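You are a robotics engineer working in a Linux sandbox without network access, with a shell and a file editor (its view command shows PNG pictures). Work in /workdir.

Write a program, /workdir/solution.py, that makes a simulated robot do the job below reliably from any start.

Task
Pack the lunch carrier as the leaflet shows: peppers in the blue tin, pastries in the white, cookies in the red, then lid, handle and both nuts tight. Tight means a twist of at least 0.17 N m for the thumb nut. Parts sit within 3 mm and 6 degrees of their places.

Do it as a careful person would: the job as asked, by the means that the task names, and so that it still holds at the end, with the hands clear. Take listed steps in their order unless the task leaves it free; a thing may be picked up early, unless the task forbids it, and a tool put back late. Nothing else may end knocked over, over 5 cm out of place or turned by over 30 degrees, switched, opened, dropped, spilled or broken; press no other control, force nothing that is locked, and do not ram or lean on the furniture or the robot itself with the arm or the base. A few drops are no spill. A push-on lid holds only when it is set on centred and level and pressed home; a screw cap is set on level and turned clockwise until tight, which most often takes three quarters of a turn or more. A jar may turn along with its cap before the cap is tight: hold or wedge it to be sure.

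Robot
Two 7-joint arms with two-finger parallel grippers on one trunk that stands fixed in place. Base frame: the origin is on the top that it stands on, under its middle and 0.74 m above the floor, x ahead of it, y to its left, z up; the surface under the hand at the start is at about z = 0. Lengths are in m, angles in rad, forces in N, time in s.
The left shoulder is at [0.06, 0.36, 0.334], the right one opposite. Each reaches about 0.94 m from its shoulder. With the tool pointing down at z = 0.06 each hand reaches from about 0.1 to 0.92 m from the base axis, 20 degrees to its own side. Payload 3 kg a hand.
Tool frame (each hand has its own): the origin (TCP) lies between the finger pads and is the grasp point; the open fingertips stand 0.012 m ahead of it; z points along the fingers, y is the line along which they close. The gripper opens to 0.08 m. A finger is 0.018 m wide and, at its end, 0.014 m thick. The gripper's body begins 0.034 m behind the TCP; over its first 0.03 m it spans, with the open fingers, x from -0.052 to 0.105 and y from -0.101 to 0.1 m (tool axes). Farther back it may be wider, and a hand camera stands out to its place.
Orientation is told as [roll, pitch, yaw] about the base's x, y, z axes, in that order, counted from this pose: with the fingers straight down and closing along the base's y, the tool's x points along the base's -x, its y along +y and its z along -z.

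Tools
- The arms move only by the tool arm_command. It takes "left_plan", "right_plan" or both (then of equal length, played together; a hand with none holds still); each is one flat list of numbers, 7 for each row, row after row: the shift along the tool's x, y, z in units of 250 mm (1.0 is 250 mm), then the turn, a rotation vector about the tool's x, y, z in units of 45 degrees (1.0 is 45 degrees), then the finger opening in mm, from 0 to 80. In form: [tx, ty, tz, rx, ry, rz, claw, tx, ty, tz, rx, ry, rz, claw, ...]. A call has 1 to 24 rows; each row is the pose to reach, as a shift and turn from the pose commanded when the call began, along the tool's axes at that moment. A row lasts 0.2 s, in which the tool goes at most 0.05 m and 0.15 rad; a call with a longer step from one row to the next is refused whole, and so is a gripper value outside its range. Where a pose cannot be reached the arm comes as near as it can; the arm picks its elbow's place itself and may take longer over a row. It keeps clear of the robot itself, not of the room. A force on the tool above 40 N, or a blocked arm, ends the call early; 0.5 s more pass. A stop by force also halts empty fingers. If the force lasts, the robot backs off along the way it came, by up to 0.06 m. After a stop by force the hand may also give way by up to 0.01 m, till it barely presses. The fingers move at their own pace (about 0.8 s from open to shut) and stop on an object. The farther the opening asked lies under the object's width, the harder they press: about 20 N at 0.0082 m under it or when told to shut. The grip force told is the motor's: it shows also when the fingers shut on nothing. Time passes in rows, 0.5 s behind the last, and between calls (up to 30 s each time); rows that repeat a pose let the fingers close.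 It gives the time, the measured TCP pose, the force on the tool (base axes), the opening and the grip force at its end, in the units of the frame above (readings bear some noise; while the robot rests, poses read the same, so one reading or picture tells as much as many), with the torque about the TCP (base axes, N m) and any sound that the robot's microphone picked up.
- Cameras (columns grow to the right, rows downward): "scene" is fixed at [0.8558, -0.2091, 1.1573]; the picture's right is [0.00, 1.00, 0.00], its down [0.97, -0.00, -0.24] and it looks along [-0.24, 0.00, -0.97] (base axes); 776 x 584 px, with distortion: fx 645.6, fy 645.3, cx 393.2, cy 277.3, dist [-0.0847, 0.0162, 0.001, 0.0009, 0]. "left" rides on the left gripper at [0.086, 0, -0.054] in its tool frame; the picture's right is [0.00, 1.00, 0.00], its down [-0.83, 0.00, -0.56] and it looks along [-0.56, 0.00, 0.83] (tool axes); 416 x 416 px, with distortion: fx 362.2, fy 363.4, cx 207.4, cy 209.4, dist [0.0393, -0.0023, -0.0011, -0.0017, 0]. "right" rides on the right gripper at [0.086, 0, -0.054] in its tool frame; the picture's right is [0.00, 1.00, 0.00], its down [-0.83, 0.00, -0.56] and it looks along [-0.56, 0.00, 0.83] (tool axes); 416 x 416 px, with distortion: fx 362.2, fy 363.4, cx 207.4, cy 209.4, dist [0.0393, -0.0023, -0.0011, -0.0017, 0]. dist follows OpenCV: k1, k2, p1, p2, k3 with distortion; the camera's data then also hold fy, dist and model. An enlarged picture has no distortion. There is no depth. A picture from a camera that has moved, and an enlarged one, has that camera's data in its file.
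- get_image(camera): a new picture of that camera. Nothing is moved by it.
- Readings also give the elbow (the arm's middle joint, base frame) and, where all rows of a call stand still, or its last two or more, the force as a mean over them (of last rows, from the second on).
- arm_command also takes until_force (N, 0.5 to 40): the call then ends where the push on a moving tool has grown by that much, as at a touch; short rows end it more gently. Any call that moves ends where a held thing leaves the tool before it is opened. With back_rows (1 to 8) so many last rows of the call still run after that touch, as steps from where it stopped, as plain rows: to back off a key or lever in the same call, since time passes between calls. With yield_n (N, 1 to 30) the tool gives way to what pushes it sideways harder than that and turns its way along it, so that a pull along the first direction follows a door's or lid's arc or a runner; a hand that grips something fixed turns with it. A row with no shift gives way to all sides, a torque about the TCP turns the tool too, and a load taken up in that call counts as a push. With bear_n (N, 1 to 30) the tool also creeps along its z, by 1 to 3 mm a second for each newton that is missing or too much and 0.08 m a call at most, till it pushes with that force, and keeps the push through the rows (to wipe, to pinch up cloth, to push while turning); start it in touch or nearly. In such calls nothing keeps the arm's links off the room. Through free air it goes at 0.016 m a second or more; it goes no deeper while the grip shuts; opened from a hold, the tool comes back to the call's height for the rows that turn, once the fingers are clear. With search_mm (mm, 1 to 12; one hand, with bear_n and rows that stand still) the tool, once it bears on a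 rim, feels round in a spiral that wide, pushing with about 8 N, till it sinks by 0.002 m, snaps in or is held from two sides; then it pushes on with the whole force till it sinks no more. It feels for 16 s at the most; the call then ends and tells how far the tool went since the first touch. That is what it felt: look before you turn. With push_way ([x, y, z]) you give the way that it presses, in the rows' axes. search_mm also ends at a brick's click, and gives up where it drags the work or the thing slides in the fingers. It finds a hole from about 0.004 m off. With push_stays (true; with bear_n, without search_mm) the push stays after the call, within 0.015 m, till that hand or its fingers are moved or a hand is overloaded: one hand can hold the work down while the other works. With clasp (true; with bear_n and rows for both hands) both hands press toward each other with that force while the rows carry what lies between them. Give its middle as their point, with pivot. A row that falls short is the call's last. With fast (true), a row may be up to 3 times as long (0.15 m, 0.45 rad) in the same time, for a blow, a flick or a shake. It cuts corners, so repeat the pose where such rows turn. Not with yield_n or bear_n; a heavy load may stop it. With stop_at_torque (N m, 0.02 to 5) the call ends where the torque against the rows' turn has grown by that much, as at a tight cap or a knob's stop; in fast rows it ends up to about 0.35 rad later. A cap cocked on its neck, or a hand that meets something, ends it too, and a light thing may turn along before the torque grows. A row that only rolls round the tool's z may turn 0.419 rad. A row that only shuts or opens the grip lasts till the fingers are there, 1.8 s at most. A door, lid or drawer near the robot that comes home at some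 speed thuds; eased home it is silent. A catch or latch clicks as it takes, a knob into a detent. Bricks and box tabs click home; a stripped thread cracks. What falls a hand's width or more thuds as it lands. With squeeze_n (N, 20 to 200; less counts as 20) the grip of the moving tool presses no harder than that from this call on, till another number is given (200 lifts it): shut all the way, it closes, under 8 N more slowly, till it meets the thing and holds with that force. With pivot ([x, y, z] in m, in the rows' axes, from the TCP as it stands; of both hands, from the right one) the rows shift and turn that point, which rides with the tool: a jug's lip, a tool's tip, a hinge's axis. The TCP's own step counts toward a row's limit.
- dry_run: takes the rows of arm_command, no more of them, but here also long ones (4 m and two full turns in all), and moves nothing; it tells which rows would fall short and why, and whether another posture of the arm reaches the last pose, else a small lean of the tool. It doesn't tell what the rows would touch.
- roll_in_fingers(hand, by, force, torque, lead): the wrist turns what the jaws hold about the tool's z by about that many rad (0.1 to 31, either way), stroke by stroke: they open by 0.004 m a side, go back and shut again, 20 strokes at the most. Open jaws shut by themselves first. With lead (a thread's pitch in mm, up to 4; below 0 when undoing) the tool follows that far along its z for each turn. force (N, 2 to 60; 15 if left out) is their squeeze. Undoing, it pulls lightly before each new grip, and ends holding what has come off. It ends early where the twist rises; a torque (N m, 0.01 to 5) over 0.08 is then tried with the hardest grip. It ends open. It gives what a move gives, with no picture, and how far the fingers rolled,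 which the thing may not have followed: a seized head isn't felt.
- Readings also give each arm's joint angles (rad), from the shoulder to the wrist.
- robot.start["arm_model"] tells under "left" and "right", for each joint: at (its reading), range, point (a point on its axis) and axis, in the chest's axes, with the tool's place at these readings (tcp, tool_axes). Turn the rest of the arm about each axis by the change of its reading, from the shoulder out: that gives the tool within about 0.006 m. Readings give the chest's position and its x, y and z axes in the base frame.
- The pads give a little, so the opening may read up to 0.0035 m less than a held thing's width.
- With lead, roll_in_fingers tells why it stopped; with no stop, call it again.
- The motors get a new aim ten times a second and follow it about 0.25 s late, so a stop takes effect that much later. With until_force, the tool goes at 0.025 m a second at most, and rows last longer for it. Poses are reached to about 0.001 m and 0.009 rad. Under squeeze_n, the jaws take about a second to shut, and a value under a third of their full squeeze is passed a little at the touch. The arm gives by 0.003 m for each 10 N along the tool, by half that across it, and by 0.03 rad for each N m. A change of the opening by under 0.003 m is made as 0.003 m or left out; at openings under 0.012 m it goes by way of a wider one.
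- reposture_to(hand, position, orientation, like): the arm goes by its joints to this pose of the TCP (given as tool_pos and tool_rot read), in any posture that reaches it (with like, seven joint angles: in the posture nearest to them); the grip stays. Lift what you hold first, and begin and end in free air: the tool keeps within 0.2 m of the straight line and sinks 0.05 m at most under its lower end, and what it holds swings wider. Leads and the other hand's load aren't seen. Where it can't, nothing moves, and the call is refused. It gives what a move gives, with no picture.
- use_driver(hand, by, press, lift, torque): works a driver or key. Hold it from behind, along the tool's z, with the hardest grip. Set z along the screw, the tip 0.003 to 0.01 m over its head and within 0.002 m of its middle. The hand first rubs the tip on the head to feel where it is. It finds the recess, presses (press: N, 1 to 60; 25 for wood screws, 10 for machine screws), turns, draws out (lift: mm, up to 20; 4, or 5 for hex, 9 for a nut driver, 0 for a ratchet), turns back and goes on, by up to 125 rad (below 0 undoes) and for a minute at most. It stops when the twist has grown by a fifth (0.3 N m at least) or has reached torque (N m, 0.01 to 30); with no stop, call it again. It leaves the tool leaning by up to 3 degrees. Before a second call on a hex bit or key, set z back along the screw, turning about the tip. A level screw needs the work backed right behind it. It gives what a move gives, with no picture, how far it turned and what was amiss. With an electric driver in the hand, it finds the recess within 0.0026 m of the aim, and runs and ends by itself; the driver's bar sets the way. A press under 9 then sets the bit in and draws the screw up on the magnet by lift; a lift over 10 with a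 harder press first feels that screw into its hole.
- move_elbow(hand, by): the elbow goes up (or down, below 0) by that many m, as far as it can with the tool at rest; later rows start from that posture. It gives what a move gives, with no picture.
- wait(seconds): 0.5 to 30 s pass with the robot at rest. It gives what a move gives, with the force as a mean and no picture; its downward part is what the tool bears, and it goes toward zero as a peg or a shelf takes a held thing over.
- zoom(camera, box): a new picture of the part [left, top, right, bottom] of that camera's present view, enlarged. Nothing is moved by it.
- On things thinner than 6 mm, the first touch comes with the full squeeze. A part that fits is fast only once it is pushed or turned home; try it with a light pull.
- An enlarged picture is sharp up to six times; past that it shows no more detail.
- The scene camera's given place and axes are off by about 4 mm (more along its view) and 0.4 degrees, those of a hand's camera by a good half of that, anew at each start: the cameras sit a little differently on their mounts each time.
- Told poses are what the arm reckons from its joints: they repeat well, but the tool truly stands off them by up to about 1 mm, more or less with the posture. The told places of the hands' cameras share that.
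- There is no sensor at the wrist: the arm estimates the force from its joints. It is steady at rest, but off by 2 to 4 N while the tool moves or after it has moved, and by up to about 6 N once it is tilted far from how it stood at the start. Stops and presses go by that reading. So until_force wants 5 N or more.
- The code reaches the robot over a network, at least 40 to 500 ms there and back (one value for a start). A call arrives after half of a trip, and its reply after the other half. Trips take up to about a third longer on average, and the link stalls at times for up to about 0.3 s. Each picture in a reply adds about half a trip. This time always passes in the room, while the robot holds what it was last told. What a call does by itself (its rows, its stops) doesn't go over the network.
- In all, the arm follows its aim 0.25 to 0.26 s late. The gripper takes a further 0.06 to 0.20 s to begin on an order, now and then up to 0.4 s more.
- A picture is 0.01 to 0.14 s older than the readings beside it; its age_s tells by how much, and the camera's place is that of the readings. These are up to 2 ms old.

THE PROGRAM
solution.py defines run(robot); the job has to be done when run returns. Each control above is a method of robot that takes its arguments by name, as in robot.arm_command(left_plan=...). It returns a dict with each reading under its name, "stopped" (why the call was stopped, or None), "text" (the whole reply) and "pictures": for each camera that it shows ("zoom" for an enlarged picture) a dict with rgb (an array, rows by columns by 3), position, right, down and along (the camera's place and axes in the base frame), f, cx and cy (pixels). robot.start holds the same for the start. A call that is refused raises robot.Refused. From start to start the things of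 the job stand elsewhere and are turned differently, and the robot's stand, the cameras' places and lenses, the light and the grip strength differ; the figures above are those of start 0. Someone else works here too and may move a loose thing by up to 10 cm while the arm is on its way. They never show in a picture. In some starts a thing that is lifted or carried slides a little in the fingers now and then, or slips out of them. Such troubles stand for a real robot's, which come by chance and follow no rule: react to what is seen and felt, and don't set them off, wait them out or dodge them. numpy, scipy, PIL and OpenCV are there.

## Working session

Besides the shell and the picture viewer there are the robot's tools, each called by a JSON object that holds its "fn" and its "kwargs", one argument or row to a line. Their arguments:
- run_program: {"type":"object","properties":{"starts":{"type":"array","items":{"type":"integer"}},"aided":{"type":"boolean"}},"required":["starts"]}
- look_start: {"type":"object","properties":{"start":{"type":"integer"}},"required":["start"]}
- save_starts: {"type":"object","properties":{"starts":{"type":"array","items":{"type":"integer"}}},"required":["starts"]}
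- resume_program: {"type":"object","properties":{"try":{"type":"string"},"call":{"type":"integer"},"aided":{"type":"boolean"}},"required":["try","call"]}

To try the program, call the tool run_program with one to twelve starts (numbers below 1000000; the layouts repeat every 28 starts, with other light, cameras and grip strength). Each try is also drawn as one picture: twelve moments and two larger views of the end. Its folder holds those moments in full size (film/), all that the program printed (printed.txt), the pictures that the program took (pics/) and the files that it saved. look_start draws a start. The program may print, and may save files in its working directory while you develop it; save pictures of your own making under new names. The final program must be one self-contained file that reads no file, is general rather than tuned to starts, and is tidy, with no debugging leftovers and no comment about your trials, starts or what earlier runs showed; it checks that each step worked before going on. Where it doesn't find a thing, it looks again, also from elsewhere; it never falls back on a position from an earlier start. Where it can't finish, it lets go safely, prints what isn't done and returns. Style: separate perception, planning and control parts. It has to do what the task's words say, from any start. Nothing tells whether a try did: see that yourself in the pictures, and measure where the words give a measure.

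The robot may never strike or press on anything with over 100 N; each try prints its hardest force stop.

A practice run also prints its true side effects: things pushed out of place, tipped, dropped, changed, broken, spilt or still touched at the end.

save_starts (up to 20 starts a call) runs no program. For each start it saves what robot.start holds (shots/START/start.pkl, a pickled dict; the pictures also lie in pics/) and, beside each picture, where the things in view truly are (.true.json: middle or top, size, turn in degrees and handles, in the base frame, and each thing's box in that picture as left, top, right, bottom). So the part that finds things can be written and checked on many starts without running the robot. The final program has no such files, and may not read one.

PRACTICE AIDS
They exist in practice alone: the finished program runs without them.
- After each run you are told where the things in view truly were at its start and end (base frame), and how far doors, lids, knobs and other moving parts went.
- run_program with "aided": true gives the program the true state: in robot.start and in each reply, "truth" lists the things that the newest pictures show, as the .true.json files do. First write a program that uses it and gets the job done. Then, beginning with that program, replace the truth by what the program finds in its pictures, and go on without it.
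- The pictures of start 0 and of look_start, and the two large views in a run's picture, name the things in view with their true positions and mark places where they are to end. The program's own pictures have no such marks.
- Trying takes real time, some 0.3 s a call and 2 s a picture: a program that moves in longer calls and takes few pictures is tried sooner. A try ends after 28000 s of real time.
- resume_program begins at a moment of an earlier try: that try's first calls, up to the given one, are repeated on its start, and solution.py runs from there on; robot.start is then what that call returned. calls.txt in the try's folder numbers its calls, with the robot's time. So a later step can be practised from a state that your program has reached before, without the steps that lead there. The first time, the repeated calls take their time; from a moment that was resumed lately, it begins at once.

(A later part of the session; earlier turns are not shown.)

```bash
cd /workdir; cat src/c_find.py
```

```text
# ======================================================================================================
# Perception: finding the parts on the table
# ======================================================================================================

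PAINTS = {  # ranges of hue, in degrees, and of saturation
    'blue': (195, 265, 0.2, 1), 'red': (-20, 17, 0.4, 1), 'green': (50, 110, 0.35, 1), 'baked': (17, 52, 0.48, 1),
    'brass': (26, 65, 0.33, 1), 'wood': (5, 40, 0.3, 1), 'paper': (-30, 70, 0, 0.33),
    'teal': (55, 225, 0, 0.36), 'pale': (-90, 270, 0, 0.33), 'steel': (-90, 270, 0, 0.38),
}
PAINT_SHARE = {'green': 0.45, 'brass': 0.4, 'teal': 0.45}  # a filling, glare or things on top hide much of these
SHADED = 0.7  # the least that a colour match counts for close under the hand, whose shadow changes the colours
CELL = 2 * MM
STRAY = 0.13  # how far round a spot a fallen part is looked for
CLEAR = 0.68  # the quality of a fit that leaves no doubt
OVERHEAD = View({'rgb': np.zeros((700, 700, 3), np.uint8), 'position': 5 * Z, 'right': Y, 'down': X, 'along': -Z,
                 'f': 5000, 'cx': 350, 'cy': 350})


def has_paint(colours, paint):
    low, high, dull, vivid = PAINTS[paint]
    hue, saturation, _ = cv2.split(cv2.cvtColor(colours.astype(np.float32) / 255, cv2.COLOR_RGB2HSV))
    return ((hue - low) % 360 <= high - low) & (dull <= saturation) & (saturation <= vivid)


def paint_match(body, views, scenery=()):
    """From 0 to 1, whether the body's main piece shows in its colour, and some of each smaller one does too."""
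    blinds = blinds_of([body], -0.35 * MM) + blinds_of([other for other in scenery if other is not body])
    match = 1.0
    for number, solid in enumerate(body.shape.solids):
        if not solid.paint:
            continue
        points, hits = body.pose(solid.skin[::len(solid.skin) // 90 + 1]), []
        for view in views:
            if number:
                seen = points[view.sees(points)]
            else:
                inset = points + 0.07 * (body.pose(solid.middle) - points)
                seen = inset[view.sees(inset + unit(view.camera.p - inset) * (0.1 * solid.radius + MM), blinds)]
            if len(seen):
                hits += list(has_paint(sample(view.rgb, view.project(seen)[None]), solid.paint)[0])
        share = np.mean(hits) if hits else 0.5
        match *= 0.65 + 0.35 * min(1, share / 0.08) if number else min(1, share / PAINT_SHARE.get(solid.paint, 0.7))
    return match


def edge_support(body, views, reach=3 * MM):
    """The share of the body's contour that has an edge near it."""
    strengths = [np.zeros(1)]
    for view in views:
        points, normals = contours(view, body)
        if len(points):
            span = max(2.0, reach * view.scale(body.centre))
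            offsets, peaks = edge_peaks(view, view.project(points), normals, span)
            strengths.append((peaks * np.exp(-0.5 * (offsets / span) ** 2)).max(1))
    return np.concatenate(strengths).mean()


def lug_support(tin, views, scenery=()):
    """The share of the contour of a tin's lugs that lies on an edge. Only they tell how the tin is turned."""
    strengths = [np.zeros(10)]
    for view in views:
        points, normals = contours(view, tin, blinds_of(scenery))
        on_lug = tin.shape.solids[0].distance(tin.pose.inverse()(points)) > 2 * MM
        if on_lug.any():
            span = max(1.2, 0.6 * MM * view.scale(tin.centre))
            offsets, peaks = edge_peaks(view, view.project(points[on_lug]), normals[on_lug], 2.5 * span)
            strengths.append((peaks * np.exp(-0.5 * (offsets / span) ** 2)).max(1))
    return np.concatenate(strengths).mean()


def turned_right(body, views, scenery=()):
    return body.kind not in TIN_HEIGHT or lug_support(body, views, scenery) > 0.25


def shows(body, views, scenery=(), least_paint=0.0):
    """Whether a fitted body is really there, by its edges and its colours."""
    return body.quality * max(least_paint, paint_match(body, views, scenery)) > PRESENT


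def edge_field(tones):
    """Each pixel's edge, as its strength and twice the angle of its normal."""
    slope = (cv2.Sobel(tones, -1, 0, 1) + 1j * cv2.Sobel(tones, -1, 1, 0)) / 4 / (tones[..., :1] + 50)
    square = (slope ** 2).sum(2)
    return square / (np.abs(square) + 0.11 ** 2)


def edge_phases(normals):
    return (normals[:, 1] + 1j * normals[:, 0]) ** 2


class Chart:
    """What some views show in level planes, on one grid."""

    def __init__(self, views):
        self.views = views
        seen = np.vstack([view.on_plane(view.size * [(0, 0), (0, 1), (1, 0), (1, 1)], 0)[:, :2] for view in views])
        low, high = np.maximum(seen.min(0), REACH_LOW), np.minimum(seen.max(0), REACH_HIGH)
        self.grid = np.stack(np.mgrid[low[0]:high[0]:CELL, low[1]:high[1]:CELL], -1)
        self.layers = {}

    def layer(self, z):
        """Each cell's edge, and its colour in each view."""
        z = round(z / (4 * MM)) * 4 * MM
        if z not in self.layers:
            points = np.c_[self.grid.reshape(-1, 2), np.full(self.grid[..., 0].size, z)]
            edges, count, colours = 0j, 0.0, []
            for view in self.views:
                pixels = view.project(points).reshape(self.grid.shape)
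                free = sample(view.free_area, pixels) > 0
                edges, count = edges + free * edge_field(sample(view.tones, pixels)), count + free
                colours.append((sample(view.rgb, pixels), free))
            self.layers[z] = (edges / np.maximum(count, 1.3)).astype(np.complex64), colours
        return self.layers[z]

    def response(self, body):
        """How well the outline of a body that stands at the origin matches, for each shift of it."""
        points, normals = contours(OVERHEAD, body)
        height = np.median(points[:, 2])
        level = np.abs(points[:, 2] - height) < 18 * MM
        phases = edge_phases(normals[level])
        weights = 1 / np.maximum((np.abs(phases[:, None] - phases) < 0.8).mean(1), 0.15)  # rare directions tell most
        cells = np.round(points[level, :2] / CELL).astype(int)
        half = np.abs(cells).max()
        kernel = np.zeros((2 * half + 1,) * 2, np.complex64)
        np.add.at(kernel, tuple((cells + half).T), phases * weights / weights.sum())
        edges = self.layer(height)[0]
        return sum(cv2.filter2D(part(edges), -1, part(kernel), borderType=cv2.BORDER_CONSTANT) for part in (np.real, np.imag))

    def painted(self, body):
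        """The cells round which the body's main colour shows."""
        solid = body.shape.solids[0]
        colours = self.layer(np.median(contours(OVERHEAD, body)[0][:, 2]))[1]
        shown = np.any([has_paint(colour, solid.paint) & free for colour, free in colours], axis=0)
        return cv2.blur(shown.astype(np.float32), (int(1.5 * min(solid.radius, 0.06) / CELL),) * 2) > 0.12

    def spots(self, sketches, count, known=()):
        """The best places at which one of the sketches matches, each with the sketches' order of merit there."""
        responses = np.array([self.response(sketch) for sketch in sketches])
        best = responses.max(0)
        peaks = np.argwhere((best == cv2.dilate(best, np.ones((15, 15)))) & (best > 0.1) & self.painted(sketches[0]))
        spots = [(np.r_[self.grid[peak], 0], np.argsort(-responses[(slice(None), *peak)]))
                 for peak in sorted(map(tuple, peaks), key=lambda peak: -best[peak])]
        middle = sketches[0].centre
        free = (spot for spot in spots if all(body.distance(middle + spot[0])[0] > 0 for body in known))
        return list(itertools.islice(free, count))


def rest_height(body, mats):
    """How far the body must rise to rest on the table and the mats."""
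    points = np.vstack([body.skin, body.pose(circle(body.shape.foot, 0))])
    ground = np.zeros(len(points))
    for mat in mats:
        ground[mat.distance(np.c_[points[:, :2], np.full(len(points), MAT_TOP / 2 * MM)]) < 0] = MAT_TOP * MM
    return (ground - points[:, 2]).max()


def mat_edge(body, mats):
    """The direction of a mat's edge that the body may have tipped over; None if there is no such edge."""
    for mat in mats:
        local = mat.pose.inverse()(body.centre)
        beyond = np.abs(local[:2]) - mat.shape.solids[0].points.max(0)[:2]
        if 0 < beyond.max() < body.shape.radius:
            return np.cross(Z, mat.pose.R[:, beyond.argmax()] * np.sign(local[beyond.argmax()]))
    return None


def at_rest(body, mats):
    """The body as it would lie at its place: upright things stand flat, or tip over a mat's edge."""
    def dropped(rotation):
        trial = body.at(Pose(body.centre - rotation @ body.shape.centre, rotation))
        return trial.at(trial.pose.raised(rest_height(trial, mats)))

    if body.fallen:
        level = unit(np.cross(Z, body.pose.R[:, 2]))
        return dropped(turn(level, FALLEN_TILT.get(body.kind, np.pi / 2) - body.pose.tilt) @ body.pose.R)
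    upright, edge = shortest_turn(body.pose.R[:, 2], Z) @ body.pose.R, mat_edge(body, mats)
    leans = [np.eye(3)] if edge is None else [turn(edge, angle) for angle in np.arange(0, 40, 1.5) * DEG]
    return min((dropped(lean @ upright) for lean in leans), key=lambda trial: trial.centre[2])


def refit(body, views, mats, scenery=(), reach=6 * MM, least_paint=0.0):
    """The body, fitted to the views as a thing that lies on the table or, with `mats` None, as high and as tilted
    as it is. Its quality covers edges and colours."""
    for span in (reach, 2.5 * MM):
        body = body.at(body.pose) if mats is None else at_rest(body, mats)
        flat = body.pose.tilt < 0.5 * DEG and mat_edge(body, mats or ()) is None
        sway = 0.02 if flat else min(8, 3 * MM / body.shape.radius / DEG)
        fit([body], views, [belief((20, 20, 0.05 + sway / 6), (sway, sway, 20))], span, scenery)
    body.quality *= max(least_paint, paint_match(body, views, scenery))
    return body


def fit_placed(part, base, views, scenery):
    """Fit a part that should sit in its place, along with what it sits on.

    The shadow in a tin can draw a free fit off, so food counts as flat unless it matches clearly better at a slant.
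    """
    flat = [part.at(part.pose), base.at(base.pose)]
    fit_well([part, base], views, [LOOSE, STANDING], 3.5 * MM, scenery)
    if part.kind in FOODS:
        fit_well(flat, views, [LYING, STANDING], 3.5 * MM, scenery)
        if flat[0].quality > 0.8 * part.quality:
            return flat
    return part, base


def attitudes(kind):
    """The ways in which a part may lie on the table."""
    def spun(first, last, step, tipped=np.eye(3)):
        return [turn(Z, yaw * DEG) @ tipped for yaw in np.arange(first, last, step)]

    if kind in FIXTURES:
        return spun(-14, 15, 2)
    if kind == 'pepper':
        return spun(0, 1, 1) + spun(0, 360, 30, turn(Y, FALLEN_TILT[kind]))
    if kind == 'nut':
        return spun(0, 1, 1) + spun(0, 180, 20, turn(Y, FALLEN_TILT[kind]))
    if kind == 'handle':
        return spun(0, 180, 5) + spun(0, 360, 5, turn(X, FALLEN_TILT[kind]))
    return spun(0, 180, 7.5) if kind == 'frame' else spun(0, 1, 1)


def seeing(views, body):
    return [view for view in views if view.sees(body.skin[::25]).mean() > (0.1 if body.kind in FIXTURES else 0.5)]


def likeness(body, views):
    return edge_support(body, views) * paint_match(body, views)


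def doubted(body, views):
    """A nut seldom lies on its side, and all its rings then match any one straight edge. Its outline has to bear it out."""
    if body.kind == 'nut' and body.fallen:
        bare = Body(body.kind, body.pose, shape=replace(body.shape, edges=[]))
        body.quality *= 0.75 * min(1, edge_support(bare, views, MM) / 0.7) ** 2
    return body


def settle(guess, views, mats):
    """Fit a guess; then, with its middle known, try the other ways in which it may lie there."""
    body = refit(guess, views, mats)
    if body.kind in TIN_HEIGHT:
        rivals = [body.at(body.pose.spun(angle)) for angle in np.arange(0, 180, 2) * DEG]
        return refit(max(rivals, key=lambda rival: lug_support(rival, views)), views, mats, reach=2.5 * MM)
    rivals = [body.at(Pose(body.centre - rotation @ body.shape.centre, rotation)) for rotation in attitudes(body.kind)]
    rivals = sorted(rivals, key=lambda rival: -likeness(rival, views))[:3] if len(rivals) > 1 else []
    fitted = [body] + [refit(rival, views, mats) for rival in rivals]
    return max((doubted(body, views) for body in fitted), key=lambda body: body.quality)


def candidates(chart, kind, count, mats, known):
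    """Fitted guesses of where things of a kind lie."""
    sketches = [Body(kind, Pose(-rotation @ SHAPES[kind].centre, rotation)) for rotation in attitudes(kind)]
    raised = MAT_TOP / 2 * MM if mats else 0
    sketches = [sketch.at(sketch.pose.raised(rest_height(sketch, []) + raised)) for sketch in sketches]
    oblong = kind in (*FIXTURES, 'handle')  # these match at many places along any straight edge
    shortlist = []
    for shift, order in chart.spots(sketches, 40 if oblong else 3 * count + 3, known):
        guesses = [sketches[k].at(sketches[k].pose.shifted(shift)) for k in order[:2 if oblong else None]]
        views = seeing(chart.views, guesses[0])
        doubtful = min((mat.distance(shift)[0] for mat in mats), default=0) > 20 * MM  # it may be a pattern on the floor
        if len(views) > doubtful and paint_match(guesses[0], views) > 0.25:
            for guess in guesses:
                guess.quality = likeness(guess, views)
            shortlist.append((sorted(guesses, key=lambda guess: -guess.quality), views))
    shortlist.sort(key=lambda entry: -entry[0][0].quality)
    return [max((refit(guess, views, mats) for guess in guesses), key=lambda body: body.quality) if oblong
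            else settle(guesses[0], views, mats) for guesses, views in shortlist[:count + 3]]


def overlap(a, b):
    return min(a.distance(b.centre)[0], b.distance(a.centre)[0]) < 0 or np.linalg.norm(a.centre - b.centre) < 20 * MM


def find(views, wanted, mats=(), known=(), phantoms=()):
    """Bodies for the wanted kinds, each given with its count. Where guesses compete, the better one wins."""
    chart, found = Chart(views), []
    guesses = [(body, count) for kind, count in wanted.items() if count
               for body in candidates(chart, kind, count, mats, known)]
    for body, count in sorted(guesses, key=lambda guess: -guess[0].quality):
        rivals = (*known, *found, *(other for other in phantoms if other.kind == body.kind))
        free = not any(overlap(body, other) for other in rivals)
        if free and body.quality > PRESENT and sum(other.kind == body.kind for other in found) < count:
            found.append(body)
    return found


def find_leaflet(views, mats):
    """The leaflet, or None. Its foot is a straight edge that no mat accounts for; slid along that, its ends are found."""
    def merit(guess):
        clear = all(mat.distance(guess.skin).min() > 8 * MM for mat in mats)
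        return clear and likeness(guess, views)

    sketches = [Body('leaflet', Pose(R=rotation)) for rotation in attitudes('leaflet')]
    guesses = [Body('leaflet', sketches[order[0]].pose.shifted(shift)) for shift, order in Chart(views).spots(sketches, 80)]
    if not any(map(merit, guesses)):
        return None
    foot = refit(max(guesses, key=merit), views, ())
    slid = [foot.at(foot.pose @ Pose(Y * shift)) for shift in np.arange(-0.3, 0.3, 4 * MM)]
    found = refit(max(slid, key=merit), views, ())
    return found if found.quality > PRESENT else None


def find_again(views, part, whole):
    """The pose of a part of the carrier, wherever the whole of it has been moved to; None if it is not seen."""
    sketches = [Pose(Z * part.pose.p[2], rotation) for rotation in attitudes('frame')]
    guesses = []
    for shift, _ in Chart(views).spots([part.at(sketches[0])], 5):
        placed = [whole.at(sketch.shifted(shift)) for sketch in sketches]
        showing = seeing(views, part.at(placed[0].pose))
        if showing and paint_match(part.at(placed[0].pose), showing) > 0.25:
            guess = max(placed, key=lambda body: edge_support(body, showing))
            for reach in (6 * MM, 2.5 * MM):
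                fit([guess], showing, [RESTING], reach)
            guesses.append((guess.quality * paint_match(part.at(guess.pose), showing), guess.pose))
    quality, pose = max(guesses, key=lambda entry: entry[0], default=(0, None))
    return pose if quality > PRESENT else None


def slants(kind):
    """Rotations that come near to any way in which a part may come to rest after a fall, but for a round part's spin."""
    if kind == 'handle':
        angles = itertools.product(np.arange(0, 180, 7.5), (0, -12, 12), (0, -30, 30, -62, 62, -94, 94))
        return Rotation.from_euler('ZYX', list(angles), degrees=True).as_matrix()
    step = 9 * MM / min(SHAPES[kind].radius, TIN_OUTSIDE * MM)
    tilts = np.arange(0, (40 if kind == 'lid' else 95) * DEG + step / 2, step)
    return [turn(Z, yaw) @ turn(Y, tilt) for tilt in tilts
            for yaw in np.linspace(0, 2 * np.pi, int(2 * np.pi * abs(np.sin(tilt)) / step) + 1, endpoint=False)]


def lodgings(views, kind, spot, others):
    """The points near a spot at which a part may rest on the table or on other things, and where its colour shows."""
    shape, step = SHAPES[kind], np.clip(SHAPES[kind].radius / 4, 4 * MM, 8 * MM)
    span = np.arange(-STRAY, STRAY, step)
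    points = corners((spot[0] + span) / MM, (spot[1] + span) / MM, np.arange(6, 200, step / MM))
    size = min(shape.radius, 40 * MM)
    low, high = (Terrain(others, margin).under(points) for margin in (2 * MM, size))
    points = points[(low + 4 * MM < points[:, 2]) & (points[:, 2] < high + 1.5 * size)]
    for other in others:
        points = points[np.linalg.norm(points - other.centre, axis=1) > 20 * MM * (other.kind == kind)]
    colours, sights = np.zeros((2, len(points)))
    for view in views:
        painted = has_paint(view.rgb, shape.solids[0].paint).astype(np.float32)
        painted = cv2.blur(painted, (int(size * view.scale(spot)),) * 2)
        seen = view.sees(points, blinds_of(others, -3 * MM))
        colours += seen * np.concatenate([sample(painted, part[None])[0] for part in
                                          np.array_split(view.project(points), len(points) // 30000 + 1)])
        sights += seen
    return points[colours > (0.2 if kind == 'handle' else 0.45) * np.maximum(sights, 1)]


def rough_matches(views, kind, centres):
    """Guesses of a part with its middle at one of some points, at the slants where its outline matches best."""
    shape, middle, guesses = SHAPES[kind], np.median(centres, axis=0), []
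    if kind in TIN_HEIGHT:
        shape = replace(shape, solids=shape.solids[:1], edges=shape.edges[:1], round=True)
    fields = [edge_field(view.tones) * view.free_area for view in views]
    fields = [cv2.GaussianBlur(np.dstack([field.real, field.imag]), (0, 0), min(shape.radius / 8, 3 * MM) * view.scale(middle))
              for field, view in zip(fields, views)]
    for rotation in slants(kind):
        sketch, scores = Body(kind, Pose(middle - rotation @ shape.centre, rotation), shape=shape), 0.0
        for view, field in zip(views, fields):
            points, normals = (part[::len(part) // 50 + 1] for part in contours(view, sketch, whole=True))
            pixels = view.project((points + (centres - middle)[:, None]).reshape(-1, 3)).reshape(len(centres), -1, 2)
            scores += (sample(field, pixels) @ (1, 1j) / edge_phases(normals)).real.mean(1)
        guesses += [(scores[k], sketch.at(sketch.pose.shifted(centres[k] - middle))) for k in np.argsort(-scores)[:3]]
    kept = []
    for _, guess in sorted(guesses, key=lambda entry: -entry[0]):
        if len(kept) < 24 and sum(np.linalg.norm(guess.centre - body.centre) < shape.radius for body in kept) < 12:
            kept.append(guess)
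    return kept


def find_astray(views, kind, spot, others):
    """A part that has come to rest near a spot, at any slant and on anything; None if there is none."""
    centres, found = lodgings(views, kind, spot, others), []
    for body in rough_matches(views, kind, centres[::len(centres) // 6000 + 1]) if len(centres) else ():
        for reach in (7 * MM, 2.5 * MM):
            fit([body], views, [LOOSE], reach, others)
        shown, whole = (sum(len(contours(view, body, blinds_of(others), whole)[0]) for view in views) for whole in (False, True))
        body.quality *= paint_match(body, views, others) * min(1, shown / whole / 0.6)
        if body.pose.tilt < 105 * DEG and not any(overlap(body, other) for other in others if other.kind == kind):
            found.append(body)
    best = max(found, key=lambda body: body.quality * (1 - 0.1 * body.pose.tilt), default=None)
    if best and kind in TIN_HEIGHT:
        spins = [Body(kind, best.pose.spun(angle)) for angle in np.arange(0, 180, 2) * DEG]
        best = refit(max(spins, key=lambda tin: lug_support(tin, views, others)), views, None, others, 2.5 * MM)
    return best if best and best.quality > CERTAIN else None


class Table:
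    """What is known of the things on the table. The carrier is its frame, followed by what has been packed."""

    def __init__(self):
        self.fixtures, self.loose, self.carrier = [], [], []
        self.phantoms = []  # parts that were thought to be seen, but weren't there at a closer look

    @property
    def mats(self):
        return [body for body in self.fixtures if body.kind in MATS]

    @property
    def frame(self):
        return self.carrier[0]

    @property
    def top(self):
        """The topmost tin of the carrier, or its bare frame."""
        return [body for body in self.carrier if body is self.frame or body.kind in TIN_HEIGHT][-1]

    def bodies(self, but=None):
        return [body for body in self.fixtures + self.loose + self.carrier if body is not but]

    def whole(self, part, but=None):
        """The carrier without its food, as one body with the pose of one of its parts."""
        return united(part, *(body for body in self.carrier if body.kind not in FOODS and body not in (part, but)))

    def lodges(self, body):
        """Whether a loose part rests on other things, and not just on the table."""
        resting = at_rest(body, self.mats)
        propped = body.centre[2] > resting.centre[2] + 8 * MM or body.pose.gap(resting.pose)[1] > 14 * DEG
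        return propped or np.linalg.norm((body.centre - self.frame.centre)[:2]) < TIN_OUTSIDE * MM

    def lacks(self, kind):
        return sum(body.kind == kind for body in self.loose + self.carrier) < PARTS[kind]

    def follow(self, part, pose):
        """Slide and turn the carrier on the table, so that one of its parts comes to the pose."""
        rotation = turn(Z, wrap(pose.yaw - part.pose.yaw, np.pi))
        change = Pose((pose.p - rotation @ part.pose.p) * (1, 1, 0), rotation)
        for body in self.carrier:
            body.pose = change @ body.pose

    def locate_fixtures(self, views):
        """Find the mats and the leaflet, unless they are known. Returns whether all of them are."""
        if len(self.fixtures) < len(FIXTURES):
            self.fixtures = find(views, dict.fromkeys(MATS, 1))
            self.fixtures += filter(None, [find_leaflet(views, self.mats)])
        return len(self.fixtures) == len(FIXTURES)

    def locate_carrier(self, views):
        """Find the carrier. Returns whether it was found."""
        top = self.top if self.carrier else Body('frame', Pose())
        pose = find_again(views, top, self.whole(top))
        if pose and self.carrier:
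            self.follow(top, pose)
        elif pose:
            self.carrier = [top.at(pose.levelled(0))]
        return bool(pose)

    def locate_part(self, views, kind, spot, but=None):
        """A part near a spot, other than the known ones: flat on the table, unless it clearly matches better at a slant."""
        others = self.bodies(but)
        lying = next(iter(find(views, {kind: 1}, self.mats, [body for body in others if body not in self.mats])), None)
        if lying and lying.quality > CLEAR:
            return lying
        astray = find_astray(views, kind, spot, others)
        return astray if astray and (not lying or astray.quality > 1.2 * lying.quality and self.lodges(astray)) else lying

    def locate_parts(self, views):
        """Find the parts that lie on the table. Returns whether all parts are accounted for."""
        lodged = [body for body in self.loose if self.lodges(body)]
        wanted = {kind: count - sum(body.kind == kind for body in self.carrier + lodged) for kind, count in PARTS.items()}
        known = self.carrier + lodged + [body for body in self.fixtures if body.kind == 'leaflet']
        self.loose = lodged + find(views, wanted, self.mats, known, self.phantoms)
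        return len(self.loose) - len(lodged) == sum(wanted.values())
```

```bash
cd /workdir && wc -l src/*.py && cat src/f_job.py
```

```text
   480 src/a_geometry.py
   221 src/b_fit.py
   467 src/c_find.py
   386 src/d_plan.py
   524 src/e_control.py
   264 src/f_job.py
  2342 total


# ======================================================================================================
# The job
# ======================================================================================================

ATTEMPTS = 7
SKEWS = np.array([0, 0, 2.5, -2.5, 0]) * DEG  # a part's yaw in the fingers is what the cameras measure worst
ALLOWED_SHIFT, ALLOWED_TURN = 3 * MM, 6 * DEG
MOST_STROKES = 8
LAST_LEG = 30 * DEG  # of a tightening stroke, so that the nut's width is felt at three different turns of its flats


class Packer(Crew):
    """The steps of the leaflet."""

    def __init__(self, robot):
        super().__init__(robot)
        self.troubles = (Mishap, robot.Refused, ValueError, IndexError)  # the last two: a plan or fit with no solution

    def fetch(self, place):
        """Take up a part for a place, standing it up first if it has fallen over. Returns the arm that holds it."""
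        inspected = set()
        for _ in range(8):
            spare = [body for body in self.table.loose if body.kind == place.kind]
            if not spare:
                raise Mishap(f'no {place.kind} is to be seen')
            lodged = [body for body in spare if self.table.lodges(body)]
            body = min(lodged or spare, key=lambda body: body.pose.tilt + np.linalg.norm(body.centre - self.table.frame.centre))
            if (lodged or body.pose.tilt > 3 * DEG or body.quality < CERTAIN) and body not in inspected:
                self.inspect(body)
                inspected.add(body)
            grips = righting_grips(body) if body.fallen else usual_grips(body.kind)
            way = self.choose(body, grips, place.poses(self.table), drop=0.0 if body.fallen else place.drop)
            if not way:
                self.rearrange(body, place)
            elif self.pick(body, way):
                return way.arm
        raise Mishap(f'no {place.kind} could be taken up')

    def rearrange(self, body, place):
        """Stand a part on a free spot from which it can reach its place; if the hand can't, move it there as it lies."""
        targets, others = place.poses(self.table), self.table.bodies(but=body)

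        def useful(spot):
            moved = body.at(Pose(spot, targets[0].R))
            elsewhere = np.linalg.norm((spot - body.centre)[:2]) > 40 * MM
            return elsewhere and transfers(self.arms, moved, usual_grips(body.kind), targets, others, drop=place.drop)

        spots = free_poses(self.table, body, useful)
        upright = [Pose((*pose.p[:2], MAT_TOP * MM), turn(Z, pose.yaw)) for pose in spots]
        way = self.choose(body, righting_grips(body) if body.fallen else cramped_grips(body), upright)
        if not way and body.fallen:
            way = self.choose(body, cramped_grips(body), handiest(self.arms, body, spots, others))
        if not way:
            raise Mishap(f'there is no room for the hand at the {body.kind}')
        if self.pick(body, way):
            self.set_down(way.arm, way.target)

    def target(self, arm, place):
        return place.nearest(self.table, arm.transfer.target)

    def over(self, arm, place, height, skew=0.0):
        """The tool pose that holds the load over its place, with its base at a height."""
        target = self.target(arm, place)
        return arm.bringing(target.raised(height - target.p[2]).spun(skew))

    def side_views(self, arm, place):
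        """Two pictures of a place from the other hand."""
        return self.watch(arm.other, place.poses(self.table)[0].p + Z * 0.01, 0.11, 2)

    def dip(self, arm, place, lowest):
        """Measure the food in the fingers against its tin, and take it toward its place, with its base down to a height.

        Returns whether a touch ended the move.
        """
        tin = self.table.top
        extent = np.linalg.norm(arm.tool.p - tin.centre) / 2 + 55 * MM
        self.gauge(arm, [arm.other.look((tin.centre + arm.tool.p) / 2, extent), arm.look()], tin)
        goal = release_pose(arm, self.target(arm, place), self.table.carrier)
        goal = goal.raised(max(0, lowest - (goal @ arm.load.pose).p[2]))
        return arm.feel(goal.raised(arm.aim.p[2] - goal.p[2]), goal)

    def fill(self, place):
        """Put a piece of food into the topmost tin.

        It is measured over the rods and again just over the tin's rim, by two cameras that look across each other.
        """
        arm, tin = self.fetch(place), self.table.top
        rim, floor = tin.pose.p[2] + TIN_HEIGHT[tin.kind] * MM, place.height(self.table)
        hover = self.over(arm, place, HOVER)
        self.travel({arm: hover, arm.other: self.post_across(arm.other, hover)})
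        if self.dip(arm, place, rim + 3 * MM) or self.dip(arm, place, floor):
            if arm.carried.pose.p[2] > floor + FOOD_DROP / 2:
                raise Mishap(f'the {place.kind} met something on its way into the {tin.kind}')
            arm.rise(4 * MM)
        arm.leave(arm.transfer.grip.slack)
        self.confirm(place, self.look_in(arm, place.poses(self.table)[0].p, tin))

    def line_up(self, arm, place):
        """Hold the load over its place, and measure how it stands to the part that it must meet."""
        self.travel({arm: self.over(arm, place, HOVER), arm.other: self.posts(arm.other)[0]})
        if place.kind == 'nut':
            views = [arm.look(), *self.watch(arm.other, arm.carried.pose.p - Z * 20 * MM, 50 * MM, 2)]
        else:
            views = self.watch(arm.other, self.table.frame.pose.p + Z * 0.155, 0.105, 2)
        self.gauge(arm, views, place.base(self.table))

    def lower(self, arm, place, skew):
        """Take the load straight down to its place. Returns whether it went all the way."""
        seat = place.height(self.table)
        inside = max(place.entry(self.table) - 10 * MM, seat + 2 * MM)
        blocked = arm.feel(self.over(arm, place, HOVER - 4 * MM, skew), self.over(arm, place, inside, skew),
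                           force=PUSH if place.kind == 'nut' else TOUCH)
        if blocked or self.check_load(arm) > 4 * DEG:
            return False
        arm.feel(arm.aim.raised(seat - 4 * MM - arm.carried.pose.p[2]), force=PUSH)
        return arm.carried.pose.p[2] < seat + 3.5 * MM

    def stack(self, place):
        """Slip a tin, the handle or a nut over the rods, or set the lid on its tin."""
        arm = self.fetch(place)
        for skew in SKEWS:
            self.line_up(arm, place)
            if self.lower(arm, place, skew):
                arm.leave(arm.transfer.grip.wide)
                return self.confirm(place, self.side_views(arm, place))
            arm.clear_off()
        raise Mishap(f'the {place.kind} does not go on')

    def reach_nut(self, nut, place):
        """Bring open fingers down round a nut on its rod. Returns the arm, and its pose in the middle of a stroke."""
        seats = place.poses(self.table)
        way = self.choose(nut, usual_grips('nut'), seats, swings=(-STROKE / 2, STROKE / 2))
        if not way:
            raise Mishap('there is no room for the hand at a nut')
        arm = way.arm
        arm.claw = way.grip.wide
        self.travel({arm: way.release.raised(40 * MM), arm.other: self.posts(arm.other)[0]})
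        views = [arm.look(), *self.watch(arm.other, nut.centre, 50 * MM, 1)]
        fit_well([nut], views, [belief((2.5, 2.5, 3), 0.01)], 4 * MM, self.table.carrier)
        if nut.quality < PRESENT:
            raise Mishap('a nut is not where it was seen')
        middle = way.release.shifted((nut.pose.p - views[0].slip - way.target.p) * (1, 1, 0))
        if arm.feel(middle.raised(25 * MM), middle):
            raise Mishap('the fingers met something on their way down to a nut')
        return arm, middle

    def tighten(self, arm, nut, middle):
        """Turn a nut that is near the handle until the fingers slip on it and it bears the twist that is asked for."""
        for _ in range(MOST_STROKES):
            self.centre_on(arm, nut, middle)
            if arm.stroke(middle, (STROKE - LAST_LEG, LAST_LEG)) and arm.twist(middle) > TIGHT:
                return
        raise Mishap('a nut does not get tight')

    def screw(self, side, tight):
        """Run a nut down its thread until it nearly touches the handle, and tighten it if asked to."""
        place = Place('nut', (side * ROD_X, 0, SEATS['nut']), (0, np.pi))
        nut = min((body for body in self.table.carrier if body.kind == 'nut'), key=lambda body: place.error(self.table, body))
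        arm, middle = self.reach_nut(nut, place)
        lead = STROKE / (2 * np.pi) * PITCH * MM
        for number in range(int(np.ceil((nut.pose.p[2] - (SEATS['nut'] + 0.8) * MM) / lead))):
            if number % 4 == 1:
                self.centre_on(arm, nut, middle)
            arm.stroke(middle)
            nut.pose = nut.pose.raised(-lead)
        if tight:
            self.tighten(arm, nut, middle)
        arm.leave(OFF_NUT)
        nut.pose = self.check(place, self.side_views(arm, place), known=nut).pose

    def check(self, place, views, known=None):
        """Check in some pictures that a part sits in its place, and return it. It may be known as packed already."""
        base = place.base(self.table)
        support = base.at(base.pose) if place.on_tin else self.table.whole(base, but=known)
        scenery = [body for body in self.table.carrier if body is not base and place.on_tin]
        part, seen = fit_placed(Body(place.kind, place.poses(self.table)[0]), support, views, scenery)
        self.track(base, seen, views, [part, *scenery])
        shift, angle = place.error(self.table, part)
        present = shows(part, views, [seen, *scenery]) and turned_right(part, views, [seen, *scenery])
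        if not present or shift > ALLOWED_SHIFT or angle > ALLOWED_TURN:
            raise Mishap(f'the {place.kind} does not sit in its place')
        loose_fit = place.kind in FOODS
        return part.at(part.pose.levelled(place.height(self.table)) if loose_fit else place.nearest(self.table, part.pose))

    def confirm(self, place, views):
        """Note a part as packed, if the pictures show it in its place."""
        self.table.carrier.append(self.check(place, views))

    def take_stock(self):
        """Free the hands after a mishap, and find everything anew."""
        self.free_hands()
        self.survey()

    def sits(self, place, views):
        try:
            self.confirm(place, views)
        except Mishap:
            return False
        return True

    def seek(self, places):
        """Returns whether a part has come to rest in one of the places.

        If not, and a part is unaccounted for, look for it on the carrier, along the way it was carried, and round about.
        """
        kind, middle = places[0].kind, places[0].poses(self.table)[0].p + Z * 0.02
        views = self.look_round(middle, 0.3)
        if any(self.sits(place, views) for place in places):
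            return True
        for spot in (middle, *self.trail, *self.table.frame.pose(circle(90, 0, count=4))):
            if self.table.lacks(kind):
                found = self.table.locate_part(views if spot is middle else self.look_round(spot, 0.3), kind, spot)
                self.table.loose += filter(None, [found])
        return False

    def pack(self, places, again):
        """Fill the first free one of some places, unless an earlier attempt turns out to have filled one."""
        places = [place for place in places if not place.taken(self.table)]
        if not (again and self.seek(places)):
            (self.fill if places[0].kind in FOODS else self.stack)(places[0])

    def steps(self):
        """The whole job as named steps. Each is told whether it is being tried again.

        The handle rocks on the lid's knob, so both nuts are run down before either is tightened.
        """
        steps = [(f'packing a {place.kind}', partial(self.pack, places)) for places in leaflet_order() for place in places]
        return steps + [('running the second nut down', lambda again: self.screw(1, tight=False)),
                        ('tightening the first nut', lambda again: self.screw(-1, tight=True)),
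                        ('tightening the second nut', lambda again: self.screw(1, tight=True))]

    def persist(self, name, step):
        """Do a step, trying again after mishaps. Returns whether it worked."""
        self.tried = []
        for attempt in range(ATTEMPTS):
            try:
                if attempt or not self.table.carrier:
                    self.take_stock()
                step(attempt > 0)
                return True
            except self.troubles as trouble:
                print(f'While {name}: {trouble}.')
                if isinstance(trouble, Breakage):
                    break
        return False

    def retire(self):
        """Let go of everything and take both hands away from the table."""
        try:
            self.free_hands()
            self.travel({arm: arm.parking for arm in self.arms})
        except self.troubles as trouble:
            print(f'While taking the hands away: {trouble}.')


def run(robot):
    packer = Packer(robot)
    steps = packer.steps()
    while steps and packer.persist(*steps[0]):
        steps.pop(0)
    packer.retire()
    print('Not done: ' + ', '.join(name for name, _ in steps) + '.' if steps else 'The carrier is packed.')
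```

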